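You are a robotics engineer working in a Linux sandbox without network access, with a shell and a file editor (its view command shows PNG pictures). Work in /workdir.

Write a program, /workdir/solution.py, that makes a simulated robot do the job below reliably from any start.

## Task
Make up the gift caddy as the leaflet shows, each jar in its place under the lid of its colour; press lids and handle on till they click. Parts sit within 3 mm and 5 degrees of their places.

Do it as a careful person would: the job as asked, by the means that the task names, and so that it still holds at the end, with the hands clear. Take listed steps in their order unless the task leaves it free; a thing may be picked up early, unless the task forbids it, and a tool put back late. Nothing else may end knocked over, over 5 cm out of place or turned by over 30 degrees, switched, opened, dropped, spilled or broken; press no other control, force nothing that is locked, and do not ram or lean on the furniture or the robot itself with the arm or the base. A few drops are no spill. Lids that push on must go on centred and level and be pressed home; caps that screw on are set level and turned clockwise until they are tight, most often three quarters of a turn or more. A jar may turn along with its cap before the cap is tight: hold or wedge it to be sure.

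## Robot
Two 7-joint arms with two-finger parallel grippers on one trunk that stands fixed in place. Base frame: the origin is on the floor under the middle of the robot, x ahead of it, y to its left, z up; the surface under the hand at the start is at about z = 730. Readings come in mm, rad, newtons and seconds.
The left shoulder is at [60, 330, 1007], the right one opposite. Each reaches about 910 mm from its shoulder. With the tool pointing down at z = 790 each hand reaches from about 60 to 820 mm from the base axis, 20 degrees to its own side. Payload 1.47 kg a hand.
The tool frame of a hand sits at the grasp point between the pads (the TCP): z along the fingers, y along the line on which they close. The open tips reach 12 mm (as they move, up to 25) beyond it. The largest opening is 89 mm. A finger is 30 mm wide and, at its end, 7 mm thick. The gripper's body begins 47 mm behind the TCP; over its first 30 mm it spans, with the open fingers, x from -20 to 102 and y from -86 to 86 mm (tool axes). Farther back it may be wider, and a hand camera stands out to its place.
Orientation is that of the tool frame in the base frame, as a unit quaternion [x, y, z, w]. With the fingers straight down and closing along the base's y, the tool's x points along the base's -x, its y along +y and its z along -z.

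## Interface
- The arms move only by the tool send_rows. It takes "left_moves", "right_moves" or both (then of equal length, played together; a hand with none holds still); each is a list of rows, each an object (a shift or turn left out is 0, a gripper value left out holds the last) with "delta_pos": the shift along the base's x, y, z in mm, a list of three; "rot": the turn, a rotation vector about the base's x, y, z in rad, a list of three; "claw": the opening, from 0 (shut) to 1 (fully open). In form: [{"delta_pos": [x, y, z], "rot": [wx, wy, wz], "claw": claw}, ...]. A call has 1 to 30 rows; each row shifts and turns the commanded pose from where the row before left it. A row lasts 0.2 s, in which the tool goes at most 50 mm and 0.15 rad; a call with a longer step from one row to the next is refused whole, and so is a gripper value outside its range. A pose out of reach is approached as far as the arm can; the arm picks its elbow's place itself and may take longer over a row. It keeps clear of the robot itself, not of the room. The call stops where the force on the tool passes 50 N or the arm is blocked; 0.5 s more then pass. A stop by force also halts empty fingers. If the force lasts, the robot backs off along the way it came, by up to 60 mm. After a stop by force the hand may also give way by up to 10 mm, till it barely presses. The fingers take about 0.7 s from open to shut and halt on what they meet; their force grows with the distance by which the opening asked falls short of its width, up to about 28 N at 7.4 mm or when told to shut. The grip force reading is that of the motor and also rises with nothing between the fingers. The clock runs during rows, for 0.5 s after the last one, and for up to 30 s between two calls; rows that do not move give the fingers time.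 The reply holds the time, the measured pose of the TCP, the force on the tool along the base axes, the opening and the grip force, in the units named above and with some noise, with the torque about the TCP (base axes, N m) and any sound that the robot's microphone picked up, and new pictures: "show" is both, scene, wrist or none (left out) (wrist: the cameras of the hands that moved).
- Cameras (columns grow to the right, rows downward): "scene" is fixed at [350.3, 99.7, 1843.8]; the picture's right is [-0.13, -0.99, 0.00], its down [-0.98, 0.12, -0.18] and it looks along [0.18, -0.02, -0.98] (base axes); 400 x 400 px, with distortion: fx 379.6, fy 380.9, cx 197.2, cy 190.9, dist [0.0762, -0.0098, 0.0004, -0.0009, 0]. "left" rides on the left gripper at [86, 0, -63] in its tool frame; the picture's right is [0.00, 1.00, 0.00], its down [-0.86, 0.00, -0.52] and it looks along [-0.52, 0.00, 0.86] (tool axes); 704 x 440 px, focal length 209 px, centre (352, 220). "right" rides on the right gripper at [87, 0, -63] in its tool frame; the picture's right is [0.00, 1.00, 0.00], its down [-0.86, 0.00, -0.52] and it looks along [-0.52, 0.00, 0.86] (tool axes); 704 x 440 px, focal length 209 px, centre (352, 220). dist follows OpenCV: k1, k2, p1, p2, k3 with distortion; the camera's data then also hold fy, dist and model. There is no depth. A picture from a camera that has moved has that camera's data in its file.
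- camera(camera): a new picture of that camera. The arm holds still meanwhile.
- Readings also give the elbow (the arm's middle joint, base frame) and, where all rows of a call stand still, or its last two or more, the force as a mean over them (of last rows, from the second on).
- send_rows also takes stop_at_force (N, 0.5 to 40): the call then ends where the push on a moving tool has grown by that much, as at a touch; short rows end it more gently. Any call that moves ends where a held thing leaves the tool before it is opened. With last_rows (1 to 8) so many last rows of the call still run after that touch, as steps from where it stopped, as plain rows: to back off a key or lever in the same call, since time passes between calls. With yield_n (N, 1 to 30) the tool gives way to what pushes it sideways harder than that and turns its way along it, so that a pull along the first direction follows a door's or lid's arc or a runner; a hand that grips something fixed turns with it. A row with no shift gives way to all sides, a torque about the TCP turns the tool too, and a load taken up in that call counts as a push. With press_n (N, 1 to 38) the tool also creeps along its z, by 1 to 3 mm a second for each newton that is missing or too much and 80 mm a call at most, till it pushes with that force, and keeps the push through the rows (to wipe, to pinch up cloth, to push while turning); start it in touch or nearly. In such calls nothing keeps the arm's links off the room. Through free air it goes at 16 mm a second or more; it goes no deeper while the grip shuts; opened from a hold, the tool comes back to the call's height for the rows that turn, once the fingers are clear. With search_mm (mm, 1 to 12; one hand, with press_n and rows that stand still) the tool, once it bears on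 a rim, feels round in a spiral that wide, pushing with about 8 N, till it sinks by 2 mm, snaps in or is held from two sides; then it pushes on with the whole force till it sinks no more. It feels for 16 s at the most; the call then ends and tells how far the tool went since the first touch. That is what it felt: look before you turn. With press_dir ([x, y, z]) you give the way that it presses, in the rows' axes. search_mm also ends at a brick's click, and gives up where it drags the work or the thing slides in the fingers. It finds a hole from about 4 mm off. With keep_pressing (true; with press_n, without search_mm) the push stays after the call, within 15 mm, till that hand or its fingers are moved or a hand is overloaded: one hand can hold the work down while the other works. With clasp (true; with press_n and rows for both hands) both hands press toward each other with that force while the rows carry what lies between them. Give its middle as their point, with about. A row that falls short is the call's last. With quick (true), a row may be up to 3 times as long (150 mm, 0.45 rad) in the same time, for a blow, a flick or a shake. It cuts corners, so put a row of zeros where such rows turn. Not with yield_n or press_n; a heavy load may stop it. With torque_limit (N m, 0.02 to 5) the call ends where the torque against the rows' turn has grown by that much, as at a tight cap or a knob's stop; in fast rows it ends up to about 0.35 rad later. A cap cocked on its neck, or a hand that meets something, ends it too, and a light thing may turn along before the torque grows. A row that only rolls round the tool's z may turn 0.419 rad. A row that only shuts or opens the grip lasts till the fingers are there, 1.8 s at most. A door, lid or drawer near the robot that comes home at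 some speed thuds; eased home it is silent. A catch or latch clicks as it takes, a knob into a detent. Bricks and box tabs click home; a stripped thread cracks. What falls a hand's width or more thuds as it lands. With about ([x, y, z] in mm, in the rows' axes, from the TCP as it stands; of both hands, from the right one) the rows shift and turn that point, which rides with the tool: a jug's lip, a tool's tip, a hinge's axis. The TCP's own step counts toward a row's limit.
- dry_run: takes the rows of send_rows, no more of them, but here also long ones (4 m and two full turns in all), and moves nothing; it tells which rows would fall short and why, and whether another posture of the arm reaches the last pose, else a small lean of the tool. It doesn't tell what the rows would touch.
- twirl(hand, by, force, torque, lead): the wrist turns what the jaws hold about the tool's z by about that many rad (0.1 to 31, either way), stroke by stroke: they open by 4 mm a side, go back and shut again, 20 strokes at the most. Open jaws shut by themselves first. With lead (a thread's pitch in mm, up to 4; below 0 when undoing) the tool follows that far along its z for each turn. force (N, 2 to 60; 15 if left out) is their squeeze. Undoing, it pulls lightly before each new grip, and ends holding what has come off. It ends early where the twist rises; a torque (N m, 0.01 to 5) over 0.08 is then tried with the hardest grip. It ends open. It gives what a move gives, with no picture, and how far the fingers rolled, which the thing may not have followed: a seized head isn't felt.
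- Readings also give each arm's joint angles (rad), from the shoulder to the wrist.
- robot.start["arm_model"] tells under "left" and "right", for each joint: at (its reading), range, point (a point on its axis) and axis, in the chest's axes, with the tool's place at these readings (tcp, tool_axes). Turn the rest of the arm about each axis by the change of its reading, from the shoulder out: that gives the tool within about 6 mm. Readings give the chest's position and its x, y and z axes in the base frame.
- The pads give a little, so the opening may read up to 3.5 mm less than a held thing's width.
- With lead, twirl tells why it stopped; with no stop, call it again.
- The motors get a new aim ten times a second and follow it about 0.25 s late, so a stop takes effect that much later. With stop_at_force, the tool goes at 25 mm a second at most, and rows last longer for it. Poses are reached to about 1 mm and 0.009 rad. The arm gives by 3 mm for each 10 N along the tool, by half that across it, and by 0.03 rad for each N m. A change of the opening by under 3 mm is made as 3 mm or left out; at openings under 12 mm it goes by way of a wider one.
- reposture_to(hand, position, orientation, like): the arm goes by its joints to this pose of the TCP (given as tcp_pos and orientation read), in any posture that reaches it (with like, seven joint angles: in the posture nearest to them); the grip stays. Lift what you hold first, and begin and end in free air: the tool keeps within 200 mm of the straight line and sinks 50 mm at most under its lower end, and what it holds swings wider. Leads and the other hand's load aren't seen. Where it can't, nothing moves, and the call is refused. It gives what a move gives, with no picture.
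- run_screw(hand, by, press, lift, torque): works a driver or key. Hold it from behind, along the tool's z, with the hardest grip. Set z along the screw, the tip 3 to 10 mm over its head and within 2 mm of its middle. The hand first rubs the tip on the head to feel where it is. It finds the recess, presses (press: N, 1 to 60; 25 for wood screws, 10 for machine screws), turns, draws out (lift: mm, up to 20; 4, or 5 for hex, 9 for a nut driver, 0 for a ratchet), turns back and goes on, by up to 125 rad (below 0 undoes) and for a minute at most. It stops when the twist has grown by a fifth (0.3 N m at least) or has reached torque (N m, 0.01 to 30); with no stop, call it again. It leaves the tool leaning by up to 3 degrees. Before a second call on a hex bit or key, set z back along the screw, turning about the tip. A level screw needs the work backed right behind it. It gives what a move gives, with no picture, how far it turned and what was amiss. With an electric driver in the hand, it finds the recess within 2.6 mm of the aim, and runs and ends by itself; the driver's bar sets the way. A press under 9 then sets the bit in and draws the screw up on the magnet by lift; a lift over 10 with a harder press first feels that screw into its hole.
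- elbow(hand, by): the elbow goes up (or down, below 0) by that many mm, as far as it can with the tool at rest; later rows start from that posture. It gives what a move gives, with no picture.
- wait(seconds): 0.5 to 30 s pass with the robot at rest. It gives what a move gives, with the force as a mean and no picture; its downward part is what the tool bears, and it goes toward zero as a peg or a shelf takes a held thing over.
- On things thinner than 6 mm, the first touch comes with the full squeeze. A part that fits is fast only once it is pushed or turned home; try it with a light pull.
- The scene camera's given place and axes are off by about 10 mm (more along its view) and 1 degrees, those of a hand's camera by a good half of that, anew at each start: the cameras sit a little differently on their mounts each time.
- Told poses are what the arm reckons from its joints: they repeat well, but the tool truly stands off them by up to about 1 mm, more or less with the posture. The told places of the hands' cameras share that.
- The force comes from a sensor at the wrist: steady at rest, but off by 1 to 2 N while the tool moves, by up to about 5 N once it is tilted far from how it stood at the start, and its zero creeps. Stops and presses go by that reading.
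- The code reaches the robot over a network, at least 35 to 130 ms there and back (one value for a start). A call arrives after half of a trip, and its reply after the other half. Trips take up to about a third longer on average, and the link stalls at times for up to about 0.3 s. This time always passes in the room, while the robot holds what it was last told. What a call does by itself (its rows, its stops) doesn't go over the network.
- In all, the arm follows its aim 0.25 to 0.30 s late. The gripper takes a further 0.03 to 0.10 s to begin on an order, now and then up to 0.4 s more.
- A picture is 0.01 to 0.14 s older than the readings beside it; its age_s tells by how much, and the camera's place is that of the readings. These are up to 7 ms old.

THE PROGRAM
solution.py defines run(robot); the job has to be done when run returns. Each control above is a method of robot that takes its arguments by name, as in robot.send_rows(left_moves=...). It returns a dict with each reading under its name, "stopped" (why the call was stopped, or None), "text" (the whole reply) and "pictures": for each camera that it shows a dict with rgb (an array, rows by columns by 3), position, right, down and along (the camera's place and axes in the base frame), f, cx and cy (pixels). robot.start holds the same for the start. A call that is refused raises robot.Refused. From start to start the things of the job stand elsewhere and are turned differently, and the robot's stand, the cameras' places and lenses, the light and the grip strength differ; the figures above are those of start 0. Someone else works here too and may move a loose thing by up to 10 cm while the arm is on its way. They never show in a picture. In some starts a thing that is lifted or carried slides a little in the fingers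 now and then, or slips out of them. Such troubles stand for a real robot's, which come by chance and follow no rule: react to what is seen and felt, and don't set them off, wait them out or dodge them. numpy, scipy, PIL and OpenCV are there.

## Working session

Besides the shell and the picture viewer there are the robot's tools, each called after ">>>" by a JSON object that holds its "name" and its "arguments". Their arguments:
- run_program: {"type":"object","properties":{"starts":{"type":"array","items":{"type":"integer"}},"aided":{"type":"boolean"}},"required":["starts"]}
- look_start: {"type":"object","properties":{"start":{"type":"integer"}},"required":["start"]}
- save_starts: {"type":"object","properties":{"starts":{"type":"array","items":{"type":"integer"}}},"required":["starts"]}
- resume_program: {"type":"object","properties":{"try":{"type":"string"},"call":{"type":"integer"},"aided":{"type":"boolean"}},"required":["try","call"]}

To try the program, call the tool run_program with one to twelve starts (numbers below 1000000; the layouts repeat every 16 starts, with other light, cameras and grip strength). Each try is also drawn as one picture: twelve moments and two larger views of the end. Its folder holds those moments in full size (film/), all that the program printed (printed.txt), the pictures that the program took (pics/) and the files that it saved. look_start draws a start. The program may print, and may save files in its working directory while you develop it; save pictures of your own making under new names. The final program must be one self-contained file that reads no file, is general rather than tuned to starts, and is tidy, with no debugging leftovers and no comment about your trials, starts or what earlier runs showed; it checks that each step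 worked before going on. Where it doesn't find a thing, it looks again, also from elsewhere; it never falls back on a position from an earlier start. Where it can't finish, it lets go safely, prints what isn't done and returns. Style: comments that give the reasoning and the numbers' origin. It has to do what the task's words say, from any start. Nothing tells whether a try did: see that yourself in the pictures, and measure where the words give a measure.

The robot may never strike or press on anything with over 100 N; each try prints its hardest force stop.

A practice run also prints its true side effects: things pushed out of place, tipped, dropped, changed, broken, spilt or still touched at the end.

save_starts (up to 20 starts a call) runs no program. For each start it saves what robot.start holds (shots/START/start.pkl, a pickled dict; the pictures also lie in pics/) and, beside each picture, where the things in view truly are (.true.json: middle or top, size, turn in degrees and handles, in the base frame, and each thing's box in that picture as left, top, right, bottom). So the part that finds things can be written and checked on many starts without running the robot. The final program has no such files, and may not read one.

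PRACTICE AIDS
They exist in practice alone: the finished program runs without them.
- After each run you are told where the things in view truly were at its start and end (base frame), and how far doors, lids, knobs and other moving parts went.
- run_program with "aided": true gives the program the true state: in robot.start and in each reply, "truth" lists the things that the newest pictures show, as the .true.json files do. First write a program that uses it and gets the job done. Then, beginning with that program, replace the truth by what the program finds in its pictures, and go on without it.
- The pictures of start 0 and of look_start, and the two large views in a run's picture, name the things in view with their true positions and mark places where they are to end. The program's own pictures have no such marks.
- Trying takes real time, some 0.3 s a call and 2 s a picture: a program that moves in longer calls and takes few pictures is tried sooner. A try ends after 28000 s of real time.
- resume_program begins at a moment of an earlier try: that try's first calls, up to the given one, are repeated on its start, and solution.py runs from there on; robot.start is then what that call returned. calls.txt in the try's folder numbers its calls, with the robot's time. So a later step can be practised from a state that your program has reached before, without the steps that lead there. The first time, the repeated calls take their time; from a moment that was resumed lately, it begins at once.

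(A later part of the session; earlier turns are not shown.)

```bash
cd /workdir && ls && ls src old | head -80 && wc -l src/*
```

```text
ba.py
build.py
cal.pkl
cal0.pkl
cases.py
common.py
dbg.txt
dev_log.py
dv.py
ed.py
ev.py
exp.py
finds.py
fits.pkl
kin.py
lib.py
logs.py
mc.py
mcd.py
mkcases.py
mkworlds.py
mkworlds2.py
old
ortho.py
pics
rp.py
runs
shots
show.py
solution.py
src
start0
survey_tmp.py
sv.py
t_bias.py
t_cal.py
t_col.py
t_find.py
t_fing.py
t_foot.py
t_id.py
t_inhand.py
t_loc.py
t_lying.py
t_map.py
t_plan.py
t_search.py
t_shape.py
t_shape2.py
t_show.py
t_slide.py
t_slips.py
t_tmp.py
t_tmp2.py
t_track.py
t_up.py
tl.py
tmp
tr.py
v
x_cfg.py
x_drop.py
x_high.py
x_lost.py
x_rack.py
x_rack2.py
x_start.py
old:
am.py
base.py
solution_038.py
solution_039.py
solution_044.py
solution_047.py
solution_053.py
solution_054.py
solution_v2.py
src_021
src_025
src_027
src_028
src_031
src_038
src_040
src_042
src_044
src_047
src_053
src_054
t_ctrl.py

src:
10_geometry.py
20_kinematics.py
30_solids.py
35_kit.py
40_hand.py
50_vision.py
55_calibration.py
60_search.py
62_reading.py
65_things.py
70_arm.py
75_table.py
80_planning.py
90_job.py
   104 src/10_geometry.py
    74 src/20_kinematics.py
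   157 src/30_solids.py
    90 src/35_kit.py
    67 src/40_hand.py
   157 src/50_vision.py
    71 src/55_calibration.py
    64 src/60_search.py
   184 src/62_reading.py
   165 src/65_things.py
   166 src/70_arm.py
   292 src/75_table.py
   140 src/80_planning.py
   755 src/90_job.py
  2486 total
```

```bash
cd /workdir && cat build.py x_lost.py && diff -ru old/src_054 src
```

```text
"""build.py [dev] [resume=RUN:PART] [extra.py ...] | final"""
import glob,sys,base64,zlib,pickle,ast
s=''.join(open(f).read() for f in sorted(glob.glob('src/*.py')))
open('lib.py','w').write(s+open('dev_log.py').read())
args=sys.argv[1:]
if 'final' in args:
    lines=s.split('\n'); kill=set()
    for node in ast.walk(ast.parse(s)):
        if isinstance(node,ast.Expr) and isinstance(node.value,ast.Call) and getattr(node.value.func,'id','')=='dbg':
            kill|=set(range(node.lineno-1,node.end_lineno))
    s='\n'.join(l for i,l in enumerate(lines) if i not in kill); assert 'dbg' not in s; compile(s,'s','exec')
    open('solution.py','w').write(s)
elif args:
    s+=open('dev_log.py').read()
    for a in args:
        if a.startswith('resume='):
            run,k=a[7:].split(':'); d=sorted(glob.glob(f'runs/{run}*'))[-1]; b=open(f'{d}/state_{int(k):02d}.pkl','rb').read()
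            s+=f"RESUME = {base64.b64encode(zlib.compress(b))!r}\n"; print(d,'call',pickle.loads(b)['n'])
        elif a.endswith('.py'): s+=open(a).read()
    open('solution.py','w').write(s)
_restore0 = _restore
def _restore(job, st):
    _restore0(job, st)
    for part in job.parts: part.done = part.parent is job.caddy
    first = next(part for part in job.parts if not part.done)
    first.lost, first.origin = True, first.pose
    Job.face_caddy = lambda job: None
diff -ru old/src_054/65_things.py src/65_things.py
--- old/src_054/65_things.py	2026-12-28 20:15:49.802215726 +0000
+++ src/65_things.py	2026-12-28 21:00:14.388512633 +0000
@@ -132,6 +132,11 @@
 JARS.fallen.spare = dataclasses.replace(JARS.fallen, width=70, gaps=(88, 82), grasps=[
     pose(JAR_HEIGHT / 2 * UP, spin(Y, 90).T @ tool_axes(yaw, tilt)) @ pose((17 - tip_length(70)) * UP)
     for yaw in (90, -90) for tilt in (0, 15, 30, 45, 58, -15)])
+# A handle whose grip has fallen against something is taken by a rod: beside the grip, or at a leg.
+HANDLES.fallen.spare = dataclasses.replace(HANDLES.fallen, width=10, gaps=(28, 28), grasps=[
+    pose(BAR * UP, spin(X, 90).T) @ standing(side * x, y, 0, yaw) @ grasp
+    for side in (1, -1) for x, y, yaw in ((66, 0, 0), (SOCKET_Y, 55, 90), (SOCKET_Y, 100, 90))
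+    for grasp in pinches([0], [-3], (0, 25), 10, (0, 180))])
 
 
 class Thing:
diff -ru old/src_054/70_arm.py src/70_arm.py
--- old/src_054/70_arm.py	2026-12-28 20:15:49.802182526 +0000
+++ src/70_arm.py	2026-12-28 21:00:14.388307953 +0000
@@ -22,7 +22,7 @@
         self.rest = pose((350, self.sign * 320, 980), tool_axes(0, 10))
         self.rest_joints = next(self.linkage.postures(self.rest))
         self.load, self.white, self.partner = None, None, None
-        self.clicked, self.mishaps = False, 0       # since it has last gripped something
+        self.clicked, self.hindered, self.mishaps = False, False, 0     # since it has last gripped something
         self.note(robot.start)
         self.idle_force = self.force
         told = robot.start["pictures"][side]
diff -ru old/src_054/90_job.py src/90_job.py
--- old/src_054/90_job.py	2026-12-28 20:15:49.802324436 +0000
+++ src/90_job.py	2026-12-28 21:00:14.388099553 +0000
@@ -119,6 +119,9 @@
         merit, T = max(found, key=lambda seen: seen[0], default=(0, None))
         if merit < SURE / 2:
             raise Trouble(f"can't find the {thing.name}")
+        if thing in (self.caddy, self.card):
+            # What tells its front from its back may be hidden now, but it hasn't been turned right round.
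+            T = min(T, T @ thing.kind.flip, key=lambda T: np.linalg.norm(turn_between(thing.pose, T)))
         thing.lay(T)
         dbg("found", thing.name, round(tilt_of(thing.pose)), thing.pose[:3, 3].round(), truth=(thing, thing.pose))
 
@@ -129,7 +132,7 @@
         if arm.opening < 0.5 * thing.kind.width:
             # The arm stops about half a second after a thing has left it.
             place = thing.pose[:2, 3] + np.clip((thing.origin - thing.pose)[:2, 3], -70, 70)
-            thing.lay(pose((*place, thing.origin[2, 3]), thing.origin[:3, :3]))
+            thing.lay(pose((*place, thing.origin[2, 3]), thing.pose[:3, :3]))
             arm.load, thing.lost = None, True
             raise Trouble(f"the {thing.name} slipped out of the fingers")
 
@@ -324,7 +327,9 @@
         """Puts the load on the table, at the easiest of some spots."""
         thing = arm.load
         spot = self.hover(arm, spots, 30)
-        if self.lower(arm, spot) > SLIDE:
+        # It may be stopped so high because it hangs by the very tips. Their opening shows that, or a second stop.
+        if self.lower(arm, spot) > SLIDE and abs(arm.opening - thing.kind.width) < 7 and not arm.hindered:
+            arm.hindered = True
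             self.fixtures.append(cylinder(30, 0, SLIDE).placed(standing(*thing.pose[:2, 3], TABLE)))
             raise Trouble(f"something is in the way of the {thing.name}")
         self.let_go(arm, None)
@@ -363,7 +368,7 @@
         slip = (inverse(arm.pose) @ T)[:3, 3] * (1, 0, 1)
         thing.origin, given_gap = thing.origin if giver.load else thing.pose, thing.kind.gaps[1]
         thing.parent, thing.local, thing.kind = arm, pose(slip) @ inverse(grasp), kind
-        arm.load, arm.clicked, arm.mishaps = thing, False, 0
+        arm.load, arm.clicked, arm.hindered, arm.mishaps = thing, False, False, 0
         dbg("  gripped", arm.opening, slip, arm.force - arm.idle_force)
         if giver.load:
             # It draws back along its fingers till they are clear, and then level.
```

```bash
cd /workdir && sed -n 1,380p src/90_job.py
```

```text
# ---------------------------------------------------------------- the job

class Job(Table):

    # ------------------------------------------------------------ getting about

    def way_to(self, arm, goal, then=(), like=None, styles=None):
        """An empty hand rather swings, which also sets its posture. A full one rather goes straight,
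        and if it can, high enough for a load that slides."""
        obstacles = self.obstacles(arm)
        ways = (route(arm, arm.joints, arm.pose, goal, arm.skin(slide), obstacles, swings, then, like)
                for slide in ((SLIDE, 0) if arm.load else (0,)) for swings in styles or (not arm.load, bool(arm.load)))
        return next(filter(None, ways), None)

    def travel(self, arm, way):
        if not way:
            raise Trouble(f"the {arm.side} hand has no clear way")
        if not way.swings:
            arm.move(*way.up, *way.down)
        elif arm.move(*way.up) and arm.swing(way.down[0], way.joints):
            arm.move(*way.down[1:])
        elif not arm.stopped:
            # The robot has refused the swing.
            arm.move(way.up[0])
            return self.travel(arm, self.way_to(arm, way.down[-1], way.then, styles=[False]))
        if arm.load:
            self.check_hold(arm)
        if arm.stopped or steps_between(arm.pose, way.down[-1], 12) > 1:
            raise Trouble(f"the {arm.side} hand didn't get there: {arm.stopped or 'out of reach'}")

    def retire(self, arm):
        """Takes an arm to its resting place. Where there is no way, the other arm goes first, and
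        then this one goes by some place high over the table."""
        if arm.is_resting():
            return
        way = self.way_to(arm, arm.rest)
        for mover, via in [(arm.partner, arm.partner.rest)] + [(arm, T) for T in overviews(arm)]:
            detour = not way and self.way_to(mover, via)
            if detour:
                self.travel(mover, detour)
                way = self.way_to(arm, arm.rest)
        self.travel(arm, way)

    def visit(self, arm, poses):
        """Takes the empty hand to the first of the poses that it can get to, and looks."""
        obstacles = self.obstacles(arm)
        for T in poses:
            if arm.reaches(T) and clearance(carry(T, hand_skin(89)), obstacles) > 25:
                way = self.way_to(arm, T)
                if way:
                    self.travel(arm, way)
                    arm.grip(WIDE_OPEN)
                    return [self.look(arm)]
        return []

    def watch(self, arm, thing):
        """Has the free hand look at what the other one holds, from beside its fingers."""
        T, blind = thing.pose, arm.partner.hand() + self.solids(thing)
        points = carry(T, thing.kind.shape.edges[::6, :3])
        target = points.mean(axis=0) - 25 * UP

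        def merit(tool):
            eye = carry(tool, CAMERA_AT)
            seen = ~np.any([solid.hides(eye, points) for solid in blind], axis=0)
            face_on = abs(unit(target - eye) @ thing.parent.pose[:3, 1])
            # Best is a near view of its face, from high enough to see into the caddy as well.
            return seen.mean() * (0.3 + face_on) / np.linalg.norm(target - eye) * (eye[2] - TABLE) ** 0.5

        bearings = arm.bearing(target) + np.arange(-60, 61, 15)
        poses = [outlook(target, *how) for how in itertools.product(bearings, (35, 45, 55), (230, 290))]
        return self.visit(arm, sorted(poses, key=merit, reverse=True))

    def lookouts(self, place):
        """The hands that are free to look at a place, the nearer one first."""
        free = [arm for arm in self.arms if not arm.load]
        return sorted(free, key=lambda arm: np.linalg.norm(place - arm.linkage.shoulder))

    def tour(self, arm, stops):
        """The views from some stops, each a list of poses to choose from."""
        if not arm.partner.load:
            self.retire(arm.partner)
        return [view for poses in stops for view in self.visit(arm, poses)]

    def search_at(self, thing, T, looks=2):
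        """The sightings of a thing from three sides of where it is thought to be. One that lies off
        to the side counts half, and is followed up."""
        place = carry(T, thing.kind.shape.middle)
        arm = self.lookouts(place)[0]
        views = self.tour(arm, [outlooks(arm, place, aside) for aside in (0, -50, 50)])
        if not views:
            return []
        plan = Plan(views, place[:2] - 250, place[:2] + 250)
        # What falls may have pushed its neighbours away.
        for part in self.jars + self.lids:
            if (part is not thing and not part.parent and np.linalg.norm(part.pose[:3, 3] - place) < 220
                    and self.fitted(part, views, dict(x=4, y=4))[1] < FAINT):
                for merit, moved in self.locate(part, plan, thing):
                    if merit > SURE:
                        part.lay(moved)
        found = self.locate(thing, plan)
        for merit, T in found:
            if looks > 1 and np.linalg.norm((carry(T, thing.kind.shape.middle) - place)[:2]) > 40:
                return [(merit / 2, T)] + self.search_at(thing, T, looks - 1)
        return found

    def find_again(self, thing):
        """Searches for a thing at its last place; while it shows at best faintly, also from all over
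        the table. Only what can roll gets farther than 250 mm: someone moves a thing by 100 mm at most."""
        dbg("find again", thing.name)
        found = self.search_at(thing, thing.pose)
        where = WHOLE_TOP if thing.upright_kind.is_round else (thing.pose[:2, 3] - 250, thing.pose[:2, 3] + 250)
        for arm in self.lookouts(thing.pose[:3, 3]):
            if not any(merit > SURE for merit, _ in found):
                views = self.tour(arm, [[T] for T in overviews(arm)])
                for merit, T in self.locate(thing, Plan(views, *where)) if views else ():
                    found += [(merit / 2, T)] + self.search_at(thing, T)
        merit, T = max(found, key=lambda seen: seen[0], default=(0, None))
        if merit < SURE / 2:
            raise Trouble(f"can't find the {thing.name}")
        if thing in (self.caddy, self.card):
            # What tells its front from its back may be hidden now, but it hasn't been turned right round.
            T = min(T, T @ thing.kind.flip, key=lambda T: np.linalg.norm(turn_between(thing.pose, T)))
        thing.lay(T)
        dbg("found", thing.name, round(tilt_of(thing.pose)), thing.pose[:3, 3].round(), truth=(thing, thing.pose))

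    # ------------------------------------------------------------ taking and leaving

    def check_hold(self, arm):
        thing = arm.load
        if arm.opening < 0.5 * thing.kind.width:
            # The arm stops about half a second after a thing has left it.
            place = thing.pose[:2, 3] + np.clip((thing.origin - thing.pose)[:2, 3], -70, 70)
            thing.lay(pose((*place, thing.origin[2, 3]), thing.pose[:3, :3]))
            arm.load, thing.lost = None, True
            raise Trouble(f"the {thing.name} slipped out of the fingers")

    def choose(self, thing, start, goals, arms=None, kind=None):
        """How a thing is most easily taken at the start and put at one of the goals; None if it
        can't be. In a tight spot a round thing is also tried from the sides between the usual ones."""
        kind, arms = kind or thing.kind, arms or [arm for arm in self.arms if not arm.load]
        asides = (0, 5, -5) if kind.is_round else (0,)
        return next(filter(None, (self.best_choice(thing, kind, arms, start, goals, aside) for aside in asides)), None)

    def best_choice(self, thing, kind, arms, start, goals, aside):
        options = []
        poses = [T @ standing(0, 0, 0, aside) @ turn for T in kind.as_gripped(start) for turn in kind.turns]
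        goals = [goal @ turn for goal in goals for turn in kind.turns]
        for arm in arms:
            # The other arm will go out of the way, unless it still holds the thing.
            before, after = (self.obstacles(arm, thing, other_rests=rests) for rests in (not arm.partner.load, True))
            for grasp in kind.grasps:
                takes = [(cost, T) for cost, T in easiest(arm, poses, grasp, kind.gaps[0], before, 3)
                         if can_close(T @ grasp, kind, before)]
                puts = takes and easiest(arm, goals, grasp, kind.gaps[1], after, 3)
                # A grasp is the safer the deeper, the nearer the middle and the more square-on it is.
                risk = np.linalg.norm(grasp[:3, 3]) / 8 + 40 * (1 - np.abs(grasp[:3, 1]).max())
                options += [(a + b + risk + np.linalg.norm(turn_between(A, B)) / 2, arm, before, after, grasp, A, B)
                            for a, A in takes for b, B in puts]
        for cost, arm, before, after, grasp, A, B in sorted(options, key=lambda option: option[0])[:12]:
            above, over = backed(A @ grasp, RISE), raised(B @ grasp, RISE)
            loaded = np.vstack([hand_skin(kind.width), carry(inverse(grasp), kind.shape.skin)])
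            # Either the arm begins in a usual posture, or in that which leads to one at the goal.
            backward = (way[-1] for q in itertools.islice(arm.linkage.postures(over), 1)
                        for way in [straight(arm, q, over, above)] if way)
            empty = hand_skin(kind.gaps[0])
            for joints in itertools.chain(itertools.islice(arm.linkage.postures(above), 2), backward):
                if (route(arm, joints, above, over, loaded, after, False, [B @ grasp]) and
                        route(arm, arm.rest_joints, arm.rest, above, empty, before, True, [A @ grasp], joints)):
                    dbg(f"{thing.name}: {arm.side} cost {cost:.1f} tilt {180 - tilt_of(A @ grasp):.0f} x {grasp[0, 3]:.0f}",
                        f"yaw {yaw_of(A @ grasp):.0f} -> {yaw_of(B @ grasp):.0f}", joints)
                    return Choice(arm, kind, grasp, inverse(start) @ A, joints, B)
        return None

    def free_spots(self, thing, rests, count):
        """A thing's poses on some bare places with room for the fingers, the handiest first."""
        spots = np.array(list(itertools.product(range(400, 701, 30), range(-270, 391, 30), [TABLE + 8])))
        solids, skin = self.solids(thing) + self.ground[:1], thing.kind.shape.skin
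        room = np.min([solid.distance(spots) for solid in solids], axis=0)
        # Half way to the caddy both arms are likely to reach it.
        aim = (thing.pose + 2 * self.caddy.pose)[:3, 3] / 3 * (0.75, 1, 1)
        poses = ([standing(x, y, TABLE) @ rest for rest in rests]
                 for x, y, _ in sorted(spots[room > 62], key=lambda spot: np.linalg.norm(spot - aim)))
        fitting = ([T for T in group if thing.upright_kind.is_round or clearance(carry(T, skin), solids) > 20]
                   for group in poses)
        return sum(itertools.islice(filter(None, fitting), 0, 3 * count, 3), [])

    def move_aside(self, thing, suits):
        """Sets a loose thing down on a bare spot that suits; tells whether there was a way."""
        stays_put = thing.kind.is_round or thing.kind.lies is not None
        grips = [thing.kind, thing.kind.spare] * (stays_put and not thing.parent)
        for grip, goal in itertools.product(filter(None, grips), self.free_spots(thing, thing.kind.rests, 10)):
            choice = self.choose(thing, thing.pose, [goal], kind=grip)
            if choice and suits(choice.goal):
                dbg("aside", thing.name)
                self.take(thing, choice)
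                self.set_down(choice.arm, [choice.goal])
                return True
        return False

    def strokes(self, thing, gain):
        """The directions (degrees) in which a drag would give a thing that much more room, or bring it
        in from afar; the best first, each with the points on the thing where it may begin."""
        points, others = carry(thing.pose, thing.kind.shape.skin[:, :3]), self.solids(thing) + self.ground[:1]

        def merit(shift):
            gaps = np.min([solid.distance(points + shift) for solid in others], axis=0)
            return gaps.clip(max=30).mean() + 3 * min(0, gaps.min()) - 0.3 * max(0, (points + shift)[:, 0].mean() - 700)

        along = thing.pose[:3, 2 if thing in self.jars else 0]
        yaws = np.degrees(np.arctan2(along[1], along[0])) + np.arange(0, 360, 20)
        merits = {yaw: np.mean([merit(far * spin(UP, yaw) @ X) for far in np.linspace(DRAG / 5, DRAG, 5)]) - merit(0)
                  for yaw in yaws if all(abs(wrapped(yaw - other)) > 30 for other in thing.futile)}
        middle = carry(thing.pose, thing.kind.paint[:, :3].mean(axis=0))
        for yaw, aside in itertools.product(sorted(merits, key=merits.get, reverse=True)[:5], (0, 12, -12)):
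            # A jar rolls half as far as the tips go, so they begin a little behind its top.
            above = middle + spin(UP, yaw) @ (-10, aside, 50)
            depth = 100 * min(solid.entry(above, [above - 100 * UP])[0] for solid in thing.solids())
            if depth < 100 and merits[yaw] > gain:
                yield yaw, above - depth * UP

    def drag(self, thing, gain):
        """Presses the shut fingertips on a thing that lies, and draws it some way over the table.
        Tells whether there was a way with such a gain."""
        if thing.parent or thing.kind is JARS or not thing.colour:
            return False
        for (yaw, spot), lean, arm in itertools.product(self.strokes(thing, gain), (0, 15, 30, 45, 58, 68), self.arms):
            shift, obstacles = DRAG * spin(UP, yaw) @ X, self.obstacles(arm, thing, other_rests=True)
            starts = [fingertips_on(spot, tool_axes(yaw + turn, lean)) for turn in range(0, 360, 30)]
            for _, T in easiest(arm, starts, pose(), 0, obstacles, 7):
                if all(easiest(arm, [shifted(T, share * shift)], pose(), 0, obstacles, 1) for share in (0.5, 1)):
                    dbg("  drag", arm.side, T[:3, 3], shift, lean, round(yaw_of(T)))
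                    was, thing.lost = thing.pose, True
                    self.retire(arm.partner)
                    arm.grip(0)
                    self.travel(arm, self.way_to(arm, backed(T, RISE), [T, shifted(T, shift)]))
                    if not arm.move(raised(T, 10), raised(T, -22), step=5, guard=3):
                        dbg("   touch", (arm.pose - T)[:3, 3], arm.force - arm.idle_force)
                        arm.wipe(shift)
                        dbg("   wiped", (arm.pose - T)[:3, 3], arm.force - arm.idle_force)
                    arm.move(backed(arm.pose, RISE), step=15)
                    thing.put(shifted(was, shift))
                    self.find_again(thing)
                    thing.futile = thing.futile + [yaw] if steps_between(was, thing.pose, 12) == 1 else []
                    return True
        return False

    def make_room(self, thing):
        """Does what it can to give the fingers room at a thing, and tells whether it could. A short
        divider may go in before its twin; the nearest jar or lid can go to a bare spot."""
        skin = carry(thing.pose, thing.kind.shape.skin)
        loose = [part for part in self.parts if part is not thing and not part.parent]
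        gaps = {part: clearance(skin, part.solids(), 90) for part in loose}
        near = sorted((part for part in gaps if gaps[part] < 90), key=gaps.get)
        for part in near:
            if part.kind is thing.upright_kind is SHORT and gaps[part] < 40 and self.to_place(part, part.pose):
                self.install(part)
                return True
        moves = (self.move_aside(part, lambda T: clearance(skin, part.kind.shape.at(T), 100) == 100) for part in near)
        return self.drag(thing, 3) or any(moves) or self.drag(thing, -1)

    def take_by(self, thing, method, failure):
        """Takes a thing by the choice that the method gives for its pose. Where there is none, the
        thing is first set down where there is one, or else its neighbours are taken away."""
        for _ in range(16):
            choice = method(thing.pose)
            if choice:
                self.take(thing, choice)
                return choice
            if thing.parent in self.arms or not (self.move_aside(thing, method) or self.make_room(thing)):
                break
        raise Impasse(failure)

    def set_upright(self, thing):
        """Takes up a thing that has fallen over. A jar or lid is set on a bare spot, turned as far as
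        one grip can turn it. Anything else stays in the hand: pinched by its top if that still
        leans on something, or else as it lies, for the other hand to take it over."""
        failure = f"no hand can set the {thing.name} upright"
        if thing.kind.righted:
            choice = self.take_by(
                thing, lambda start: self.choose(thing, start, self.free_spots(thing, thing.kind.righted, 3)), failure)
            return self.set_down(choice.arm, [choice.goal])
        givers = [arm for arm in self.arms if self.to_place(thing, MEETINGS[0], [arm.partner])]

        def choices(start):
            if tilt_of(start) < 66:
                yield self.to_place(thing, start)
            for arm in givers:
                # The longer end has to point to the other hand.
                grasps = [grasp for grasp in thing.kind.grasps if grasp[0, 3] * arm.sign > 0]
                yield self.choose(thing, start, MEETINGS, [arm], dataclasses.replace(thing.kind, grasps=grasps))

        self.take_by(thing, lambda start: next(filter(None, choices(start)), None), failure)

    def offer(self, thing):
        """Holds a thing upright in mid-air so that the other hand can take it, and has that one look."""
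        giver, grasp = thing.parent, inverse(thing.local)
        self.retire(giver.partner)
        for _, goal in easiest(giver, MEETINGS, grasp, thing.kind.width, self.obstacles(giver), 12):
            way = self.way_to(giver, goal @ grasp)
            if way:
                self.travel(giver, way)
                if self.to_place(thing, thing.pose):
                    break
        self.refit(thing, [self.look(giver)] + self.watch(giver.partner, thing), TUMBLING)

    def to_place(self, thing, start, arms=None):
        return self.choose(thing, start, [self.seat_of(thing)], arms, thing.upright_kind)

    def fetch(self, thing):
        """Takes a thing so that it can go to its place."""
        for _ in range(6):
            held, upright = thing.parent in self.arms, thing.kind is thing.upright_kind
            if held and upright:
                return
            if held:
                self.offer(thing)
            if held or upright:
                failure = f"no hand can take the {thing.name} to its place"
                self.take_by(thing, functools.partial(self.to_place, thing), failure)
            else:
                self.set_upright(thing)
        raise Trouble(f"the {thing.name} doesn't stay upright")

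    def set_down(self, arm, spots):
        """Puts the load on the table, at the easiest of some spots."""
        thing = arm.load
        spot = self.hover(arm, spots, 30)
        # It may be stopped so high because it hangs by the very tips. Their opening shows that, or a second stop.
        if self.lower(arm, spot) > SLIDE and abs(arm.opening - thing.kind.width) < 7 and not arm.hindered:
            arm.hindered = True
            self.fixtures.append(cylinder(30, 0, SLIDE).placed(standing(*thing.pose[:2, 3], TABLE)))
            raise Trouble(f"something is in the way of the {thing.name}")
        self.let_go(arm, None)
        thing.lay(pose((*thing.pose[:2, 3], spot[2, 3]), spot[:3, :3]))
        thing.lost = not self.refit(thing, [self.look(arm)], dict(x=8, y=8, yaw=3))
        if thing.lost:
            self.find_again(thing)

    def take(self, thing, choice):
        arm, kind, grasp, turn, giver = choice.arm, choice.kind, choice.grasp, choice.turn, choice.arm.partner
        if not giver.load:
            self.retire(giver)
        arm.grip(kind.gaps[0])
        T = thing.pose @ turn @ grasp
        approach = functools.partial(self.way_to, arm, backed(T, RISE), [T], choice.joints)
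        way = approach(styles=[True])
        if not way:
            self.retire(arm)
        self.travel(arm, way or approach())
        spans = dict(x=8, y=8) if kind.is_round else dict(x=8, y=6, yaw=2)
        if not self.refit(thing, [self.look(arm)], spans) and not giver.load:
            thing.lost = True
            raise Trouble(f"the {thing.name} has been moved")
        T, above = thing.pose @ turn @ grasp, arm.pose
        arrived = arm.move(backed(T, RISE - 5), backed(T, -kind.sink), step=5, guard=4) or (arm.pose - T)[2, 3] < 2
        if arrived:
            arm.grip(0)
        if not arrived or abs(arm.opening - kind.width) > min(3.5, kind.width / 2):
            dbg("  no grip", arm.opening, arm.stopped, (T - arm.pose)[:3, 3])
            arm.grip(kind.gaps[0])
            arm.move(above)
            # After a second mishap it may well not be where the last picture suggested.
            thing.lost, arm.mishaps = arm.mishaps > 0 and not giver.load, arm.mishaps + 1
            raise Trouble(f"the fingers missed the {thing.name}")
        # The pads centre it between them and square it up; along them it stays where it stood.
        slip = (inverse(arm.pose) @ T)[:3, 3] * (1, 0, 1)
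        thing.origin, given_gap = thing.origin if giver.load else thing.pose, thing.kind.gaps[1]
        thing.parent, thing.local, thing.kind = arm, pose(slip) @ inverse(grasp), kind
        arm.load, arm.clicked, arm.hindered, arm.mishaps = thing, False, False, 0
        dbg("  gripped", arm.opening, slip, arm.force - arm.idle_force)
        if giver.load:
            # It draws back along its fingers till they are clear, and then level.
            giver.load, clear = None, giver.pose @ pose(-20 * UP)
            giver.grip(given_gap)
            giver.move(clear, shifted(clear, -70 * unit(clear[:3, 2] * (1, 1, 0))), step=15)
            self.retire(giver)
        elif not kind.is_round and not arm.move(backed(arm.pose, 15), step=5, guard=20):
            dbg("  stuck", arm.force - arm.idle_force)
```

```bash
cd /workdir && sed -n 380,760p src/90_job.py
```

```text
            dbg("  stuck", arm.force - arm.idle_force)
            self.check_hold(arm)
            self.let_go(arm, None)
            raise Trouble(f"the {thing.name} sticks in its stand")

    def let_go(self, arm, parent):
        thing = arm.load
        thing.put(thing.pose, parent)
        arm.load = None
        arm.grip(thing.kind.gaps[1])
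        arm.move(backed(arm.pose, RISE), step=15)

    def hover(self, arm, goals, height, back=0):
        """Brings the load to that height above the easiest of some goals and, if wished, a little
        back so that it hides less. Gives that goal, turned as it suits the arm."""
        thing, obstacles = arm.load, self.obstacles(arm)
        grasp, kind = inverse(thing.local), thing.kind
        # Tips that have sunk to the table in taking it will meet the table first again.
        poses = [raised(goal, kind.sink) @ turn for goal in goals for turn in kind.turns]
        puts = easiest(arm, poses, grasp, kind.gaps[1], obstacles, 24, spare=0)
        for _, T in sorted(puts, key=lambda put: put[0] + np.linalg.norm(turn_between(thing.pose, put[1])) / 2):
            above = drawn_in(arm, shifted(T, height * UP - back * T[:3, 0]) @ grasp)
            way = clearance(carry(above, arm.skin()), obstacles) > 0 and self.way_to(arm, above, [T @ grasp])
            if way:
                self.travel(arm, way)
                return raised(T, -kind.sink)
        if arm.partner.load or arm.partner.is_resting():
            raise Trouble(f"the {thing.name} can't be brought to its place")
        # The other hand has come to look, and may be in the way.
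        self.retire(arm.partner)
        return self.hover(arm, goals, height, back)

    def bring(self, arm, clear_of, back=0):
        """Brings the load over its place, clear of things of that height, and looks. Gives the turn
        in which it is to go in, and the views."""
        seat = self.seat_of(arm.load)
        return inverse(seat) @ self.hover(arm, [seat], TABLE + clear_of + HOVER - seat[2, 3], back), self.sight(arm)

    def in_hand(self, arm, views):
        """The load's pose as the views show it, and whether it has slid between the pads. That
        counts only where it fits the pictures clearly better than the grasp as it was made, and
        leaves some of the load between them."""
        thing, is_round = arm.load, arm.load.kind.is_round
        pads = arm.pose @ pose((0, 0, tip_length(thing.kind.width) - 8))
        kept = self.fitted(thing, views, dict(x=3, z=4, pitch=3), pads)
        guesses = [raised(thing.pose, -by) for by in np.linspace(0, SLIDE, 3)]
        if arm.mishaps and not is_round:
            # What has caught on something may also have been pushed along or turned.
            guesses += [pads @ pose(x * X, spin(Y, pitch)) @ inverse(pads) @ thing.pose
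                        for x, pitch in itertools.product((-12, 0, 12), repeat=2)]
        fits = (self.fitted(thing, views, dict(x=7, z=7, pitch=7), pads, T) for T in guesses)
        between = carry(arm.pose, pad_points(thing.kind.width))
        held = [(T, support) for T, support in fits if clearance(between, thing.kind.shape.at(T)) <= 0]
        slid = max(held, key=lambda pair: pair[1], default=kept)
        has_slid = slid[1] > max(kept[1] + (0.12 if is_round else 0.04), 0.6 * SURE)
        dbg("  in hand", len(views), round(kept[1], 2), round(slid[1], 2), "SLID" * has_slid, (slid[0] - thing.pose)[:3, 3], truth=(thing, thing.pose))
        return (slid if has_slid else kept)[0], has_slid

    def sight(self, arm):
        """Looks where the caddy is now and how the load sits in the fingers. Gives the views.

        The hand's own camera sees a flat part edge-on and tells depth to only 3 mm. So the other
        hand comes to look from the side, but for a jar or lid that has had no mishap and shows no slide."""
        thing, views = arm.load, [self.look(arm)]
        doubted = arm.mishaps or not thing.kind.is_round
        if doubted or self.in_hand(arm, views)[1]:
            views += self.watch(arm.partner, thing)
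            T, has_slid = self.in_hand(arm, views)
            thing.put(T if has_slid or doubted else thing.pose, arm)
            dbg("  held", truth=(thing, thing.pose))
        if thing is self.handle:
            self.refit(thing, views, dict(x=1, y=1, z=1, roll=0.5, pitch=0.5, yaw=0.5))
        known, spans = self.caddy.pose, dict(x=8, y=8, yaw=3)
        if not self.refit(self.caddy, views, spans):
            # Either it has been moved, or the light is poor.
            self.find_again(self.caddy)
            if steps_between(known, self.caddy.pose, 10) > 1:
                raise Trouble("the caddy has been moved")
            self.caddy.put(self.fitted(self.caddy, views, spans)[0])
        return views

    def confirm(self, part, hands, spans):
        """Checks that a part sits in the caddy as it was meant to; in doubt also from another side.
        The pictures tell its height to about 3 mm."""
        meant, views = part.local, [self.look(hand) for hand in hands]
        for aside in (None, -30 * hands[0].sign):
            part.local = meant
            if aside:
                views += self.tour(hands[0], [outlooks(hands[0], part.pose[:3, 3], aside)])
            self.refit(self.caddy, views, dict(x=5, y=5, yaw=2))
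            for _, T in self.at_pocket(views) if part is self.card else ():
                part.put(T, self.caddy)
            seen = self.refit(part, views, spans)
            if seen and carry(part.local - meant, part.kind.shape.skin)[:, 2].max() < 5:
                return
        part.lost = not seen
        raise Trouble(f"the {part.name} doesn't sit right")

    def lower(self, arm, goal, guard=4):
        """Moves the load to a pose, gently, and tells how far above it the load has stopped."""
        thing = arm.load
        arm.move(raised(goal, -1.5) @ inverse(thing.local), step=3, guard=guard)
        self.check_hold(arm)
        dbg("  lowered", (thing.pose - goal)[:3, 3], arm.force - arm.idle_force, bool(arm.stopped))
        return (thing.pose - goal)[2, 3]

    def line_up(self, arm, goal, *heights):
        thing = arm.load
        arm.move(*[raised(goal, height) @ inverse(thing.local) for height in heights], step=5, guard=4)
        self.check_hold(arm)

    def feel_in(self, arm, seat, offsets, height, enough):
        """Lowers the load from some height toward its seat and, as long as it lands on a rim, again at
        each of some offsets. Tells whether it has come down to within enough mm."""
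        for goal in [seat] + [seat @ offset for offset in offsets]:
            self.line_up(arm, goal, height)
            if arm.stopped:
                break
            if self.lower(arm, goal) < enough:
                return True
            self.line_up(arm, goal, height)
        return False

    # ------------------------------------------------------------ the steps

    def seat_of(self, thing):
        """The pose in which the hand lets a thing go at its place."""
        T = raised(self.caddy.pose @ thing.seat, CARD_FALL * (thing is self.card))
        return pose(T[:3, 3]) if thing.upright_kind.is_round else T

    def is_seated(self, part):
        """Whether a flat part stands in its slot, or a jar anywhere in its cell."""
        kind, seat = part.upright_kind, self.caddy.pose @ part.seat
        corners = list(itertools.product((-kind.half, kind.half), [0], (0, 40)))
        miss = min(np.linalg.norm(carry(part.pose - seat @ turn, corners), axis=1).max() for turn in kind.turns)
        return miss < (12 if kind is JARS else 5) and kind not in (LIDS, HANDLES)

    def turn_caddy(self, home):
        """Takes the caddy and sets it down near its home, facing the robot as nearly as one
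        hand can manage. The handle goes in most easily with the caddy at -8 degrees."""
        caddy = self.caddy
        left = abs(wrapped(yaw_of(caddy.pose) + 8))
        stages = 0, -16, 8, -24, 16, 24, -156, 156, -164, 164
        yaws = [-8] + [yaw for yaw in stages if abs(wrapped(yaw + 8)) < left - 5]
        for yaw, shift in itertools.product(yaws, itertools.product((-15, -30, 0), (0, 15, -15, 30))):
            goal = standing(*(home + shift), TABLE, yaw)
            clear = clearance(carry(goal, CADDY.skin), self.solids(caddy) + self.ground[:1]) > 10
            choice = clear and self.choose(caddy, caddy.pose, [goal])
            if choice:
                dbg("caddy goal", shift, yaw)
                self.take(caddy, choice)
                return self.set_down(choice.arm, [goal])
        raise Trouble("no hand can turn the caddy")

    def face_caddy(self):
        """Sets the empty caddy anew if its pocket faces away, where no hand could slot the card in,
        or if the handle, which takes the longest reach, could not be brought to it with a little to
        spare. So far out an arm barely spans half a turn, so it may go by stages."""
        home = self.caddy.pose[:2, 3]
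        for _ in range(3):
            nudged = self.caddy.pose @ standing(4, 0, 0, 2)
            if abs(yaw_of(nudged)) < 30 and self.choose(self.handle, self.handle.pose, [nudged @ self.handle.seat]):
                return
            self.persist(self.turn_caddy, home)

    def put_jar(self, arm, jar):
        turn, _ = self.bring(arm, FLOOR + JAR_HEIGHT)
        seat = self.seat_of(jar) @ turn
        self.line_up(arm, seat, (jar.pose - seat)[2, 3] - 3, 8)
        if arm.stopped or self.lower(arm, seat) > 8:
            raise Trouble(f"the {jar.name} doesn't go into its cell")
        self.let_go(arm, self.caddy)
        jar.put(pose((*jar.pose[:2, 3], TABLE + FLOOR)), self.caddy)
        self.confirm(jar, [arm], dict(x=8, y=8))

    def put_lid(self, arm, lid):
        jar = self.jars[self.lids.index(lid)]
        turn, views = self.bring(arm, LIDS_TOP, back=60)
        self.refit(jar, views, dict(x=8, y=8))
        home = pose(jar.pose[:3, 3] + LID_HOME * UP) @ turn
        self.line_up(arm, home, (lid.pose - home)[2, 3] - 2)
        # A lid that has slid over the neck stops 2 mm short of home, one on the neck's rim 10 mm. It has
        # 2 mm of play; a blurred picture may be off by up to 4 mm, mostly along the view.
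        offsets = [pose(spin(UP, yaw) @ (2.7, 0, 0)) for yaw in (180, 120, -120, 60, -60, 0)]
        if arm.stopped or not self.feel_in(arm, home, offsets, 16, 6.5):
            raise Trouble(f"the {lid.name} caught on the jar's rim")
        clicked, grip = arm.press(22, 7), arm.pose
        self.let_go(arm, self.caddy)
        lid.put(pose((*lid.pose[:2, 3], home[2, 3])), self.caddy)
        if not clicked:
            self.push_home(arm, lid, LID_HEIGHT)
        self.centre(arm, lid, grip)
        jar.put(raised(lid.pose, -LID_HOME), self.caddy)

    def centre(self, arm, lid, grip):
        """A jar has 7 mm of play in its cell, so it is shifted by its closed lid till it stands in
        the middle. Lid and caddy are measured in one picture, and the hand returns to the very
        pose that it gripped in; that way the camera's own errors drop out."""
        for tries_left in range(3, -1, -1):
            arm.move(raised(grip, RISE))
            left_at, views = lid.pose, [self.look(arm)]
            # The lid has just gone on, so the caddy is there, however faintly it shows from so near.
            seen = self.refit(self.caddy, views, dict(x=5, y=5, yaw=2), 5) and self.refit(lid, views, dict(x=9, y=9))
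            miss, sprung = ((T - lid.pose)[:3, 3] * (1, 1, 0) for T in (self.seat_of(lid), left_at))
            dbg("  miss", miss, seen, truth=(lid, self.seat_of(lid)))
            if not seen or np.linalg.norm(miss) < 1.3 or not tries_left:
                break
            if np.linalg.norm(sprung) > 3:
                grip = shifted(grip, -sprung)
            if arm.move(raised(grip, RISE - 10), grip, step=5, guard=4):
                arm.grip(0)
                grip = shifted(arm.pose, miss)
                arm.move(raised(arm.pose, 4), raised(grip, 4), grip, step=3, guard=12)
                lid.put(shifted(lid.pose, miss), self.caddy)
                grip = arm.pose
                arm.grip(LIDS.gaps[1])
        if np.linalg.norm(miss) > 3:
            print(f"The {lid.name} stands {np.linalg.norm(miss):.0f} mm off its place.")

    def put_flat(self, arm, part):
        """Slots in a divider or the card. Each is only 2 or 3 mm shorter than its slot, so one
        corner goes in first, a little inside; that end is then laid against the slot's end, drawn
        back by the play, and the other end let down. The card also slides down the caddy's wall."""
        is_card = part is self.card
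        mouth, play = (POCKET_TOP - POCKET_FLOOR - CARD_FALL, 1.5) if is_card else (RIM - FLOOR, 1.0)
        turn, _ = self.bring(arm, LIDS_TOP if is_card else RIM)
        seat, end = self.seat_of(part) @ turn, -np.sign(part.local[0, 0])
        slope = np.degrees(5.5 / part.kind.half)    # 11 mm between the two corners

        def at(along, height, tipped=1, across=2 * is_card):
            tip = swung(Y, end * slope * tipped, end * part.kind.half * X)
            return seat @ pose((end * along, across, height)) @ tip @ inverse(part.local)

        clear = (part.pose - seat)[2, 3] - 3
        entered = arm.move(at(-2.5, clear, 1, -5 * is_card), at(-2.5, mouth + 6, 1, -5 * is_card), step=5, guard=4)
        entered = entered and arm.move(at(-2.5, mouth + 5), at(-2.5, mouth - 7), step=2, guard=6)
        dbg("  entered", entered, (inverse(seat) @ part.pose)[:3, 3], arm.force - arm.idle_force)
        if entered:
            arm.move(at(play + 1.5, mouth - 7), step=2, guard=6)
            dbg("  flush", (inverse(seat) @ part.pose)[:3, 3], arm.force - arm.idle_force, bool(arm.stopped))
            seat = shifted(seat, seat[:3, 0] * end * 1.5)
            arm.move(at(0, mouth - 7), at(0, mouth - 7, 0), step=2, guard=6)
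            dbg("  level", (inverse(seat) @ part.pose)[:3, 3], arm.force - arm.idle_force, bool(arm.stopped))
        # The fingers go no less deep if the card seems to have slid in them, lest it be let go above its pocket.
        slid = is_card * max(0, (inverse(part.local) - CARDS.grasps[0])[2, 3])
        if not entered or self.lower(arm, raised(seat, -slid), guard=8) > 5:
            raise Trouble(f"the {part.name} doesn't go into its slot")
        self.let_go(arm, self.caddy)
        part.local = part.seat @ turn
        self.confirm(part, [arm, arm.partner], SLOTTED)
        part.local = part.seat @ turn

    def nudge_card(self):
        """Pushes the foot of a card that stands on the pocket against the caddy, so that it drops in;
        a grip at its top would tip it off. The shut fingers pass 4 mm above the pocket."""
        card = self.card
        seat, level = self.caddy.pose @ card.seat, POCKET_TOP - POCKET_FLOOR + 4
        for arm, lean in itertools.product(self.lookouts(seat[:3, 3]), (0, 8)):
            before, against = (seat @ pose((y - PAD_WIDTH / 2) * Y) @ pinch(0, level, 90, lean, 0) for y in (-15, 2))
            if easiest(arm, [before], pose(), 0, self.obstacles(arm, other_rests=True), 1):
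                self.retire(arm.partner)
                arm.grip(0)
                self.travel(arm, self.way_to(arm, backed(before, RISE), [before, against]))
                arm.move(before, against, step=3, guard=4)
                dbg("  nudged", (inverse(seat) @ (arm.pose - against))[:3, 3], arm.force - arm.idle_force)
                arm.move(before, backed(before, RISE), step=15)
                card.local, card.parent = card.seat, self.caddy
                return self.confirm(card, [arm], SLOTTED)
        raise Impasse("the card stands on its pocket")

    def put_handle(self, arm, handle):
        turn, _ = self.bring(arm, SOCKET_TOP)
        seat = self.seat_of(handle) @ turn
        self.line_up(arm, seat, (handle.pose - seat)[2, 3] - 3)
        # The sockets leave each leg 1 mm of play; 0.6 degrees shift a leg about as far as the other offsets.
        steps = (1.4, 0, 0, 0), (0, 1.4, 0, 0), (0, 0, 0, 0.6)
        offsets = [standing(*np.multiply(sign, step)) for step in steps for sign in (1, -1)]
        if not self.feel_in(arm, seat, offsets, SOCKET_TOP - HANDLE_HOME + 6, 8):
            raise Trouble("the handle doesn't go into its sockets")
        clicked = arm.press(22, 5)
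        self.let_go(arm, self.caddy)
        handle.put(seat, self.caddy)
        if not clicked:
            self.push_home(arm, handle, BAR + 8)

    def push_home(self, arm, thing, top):
        """Presses on the middle of a thing's top with the shut fingertips, for a catch that takes
        more than the pads' friction passes on."""
        for lean in (0, 6, 12):
            touch = fingertips_on(carry(thing.pose, top * UP), arm.pose[:3, :3] @ spin(Y, lean))
            if arm.reaches(raised(touch, 15)):
                break
        arm.grip(0)
        arm.move(raised(touch, 15), raised(touch, -4), step=3, guard=4)
        dbg("  tips on", (arm.pose - touch)[:3, 3], arm.force - arm.idle_force)
        clicked = arm.press(38, 8)
        arm.move(raised(touch, RISE - 20))
        arm.grip(thing.kind.gaps[1])
        if not clicked:
            raise Trouble(f"the {thing.name} didn't click")

    def install(self, part):
        put = (self.put_jar if part in self.jars else self.put_lid if part in self.lids
               else self.put_handle if part is self.handle else self.put_flat)
        if not part.parent and self.is_seated(part):
            # It was out of sight for a while, or has fallen into its place.
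            part.put(pose((*part.pose[:2, 3], TABLE + part.seat[2, 3]), part.pose[:3, :3]), self.caddy)
        elif part is self.card and np.linalg.norm((part.pose - self.caddy.pose @ part.seat @ PERCHED)[:3, 3]) < 8:
            self.nudge_card()
        else:
            self.fetch(part)
            put(part.parent, part)
        part.done = True

    def regroup(self, keep):
        """Gets ready for another try. A jar or lid is set down, to be gripped anew, unless it is the
        one to keep and has failed only once in this grip; a divider, which won't stay standing, after
        three failures. Then all that has gone astray is looked for."""
        for arm in self.arms:
            thing = arm.load
            if thing:
                self.check_hold(arm)
            if (thing in self.jars + self.lids and (thing not in keep or thing.kind.righted or arm.mishaps > 1)
                    or thing in self.dividers and arm.mishaps > 2):
                rests = thing.kind.righted if thing.kind.righted and arm.mishaps < 2 else thing.kind.rests
                self.set_down(arm, self.free_spots(thing, rests, 4))
        for thing in [self.caddy] + self.parts:
            if thing.lost:
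                self.find_again(thing)

    def persist(self, step, *how):
        """Tries a step up to ten times."""
        for tries_left in range(9, -1, -1):
            try:
                self.regroup(how)
                return step(*how)
            except Trouble as trouble:
                dbg("TROUBLE", trouble)
                if not tries_left or isinstance(trouble, Impasse):
                    raise
                print(f"Trying again: {trouble}.")
                for arm in self.arms:
                    if arm.load:
                        arm.mishaps += 1
                        arm.move(raised(arm.pose, 25), step=10, guard=10)

    def stand_down(self):
        """Puts what a hand still holds back where it came from, or else on a bare spot, or at worst on
        whatever is right under it. Then takes both hands away."""
        for arm in self.arms:
            thing = arm.load
            for spots in ([thing.origin], self.free_spots(thing, thing.kind.rests, 10), []) if thing else ():
                with contextlib.suppress(Trouble, self.robot.Refused):
                    if arm.load:
                        below = raised(thing.pose, TABLE - carry(thing.pose, thing.kind.shape.skin)[:, 2].min())
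                        self.lower(arm, self.hover(arm, spots, 25) if spots else below)
                        self.let_go(arm, None)
            with contextlib.suppress(Trouble, self.robot.Refused):
                self.retire(arm)

    def run(self):
        try:
            self.survey()
            self.face_caddy()
            for part in self.parts:
                if not part.done:
                    self.persist(self.install, part)
        except Exception as trouble:
            # Whatever has gone wrong, the hands still have to let go safely.
            dbg("STOPPED", __import__("traceback").format_exc())
            print(f"Stopped: {trouble}. Not in place: {', '.join(part.name for part in self.parts if not part.done)}.")
        self.stand_down()


def run(robot):
    Job(robot).run()
```

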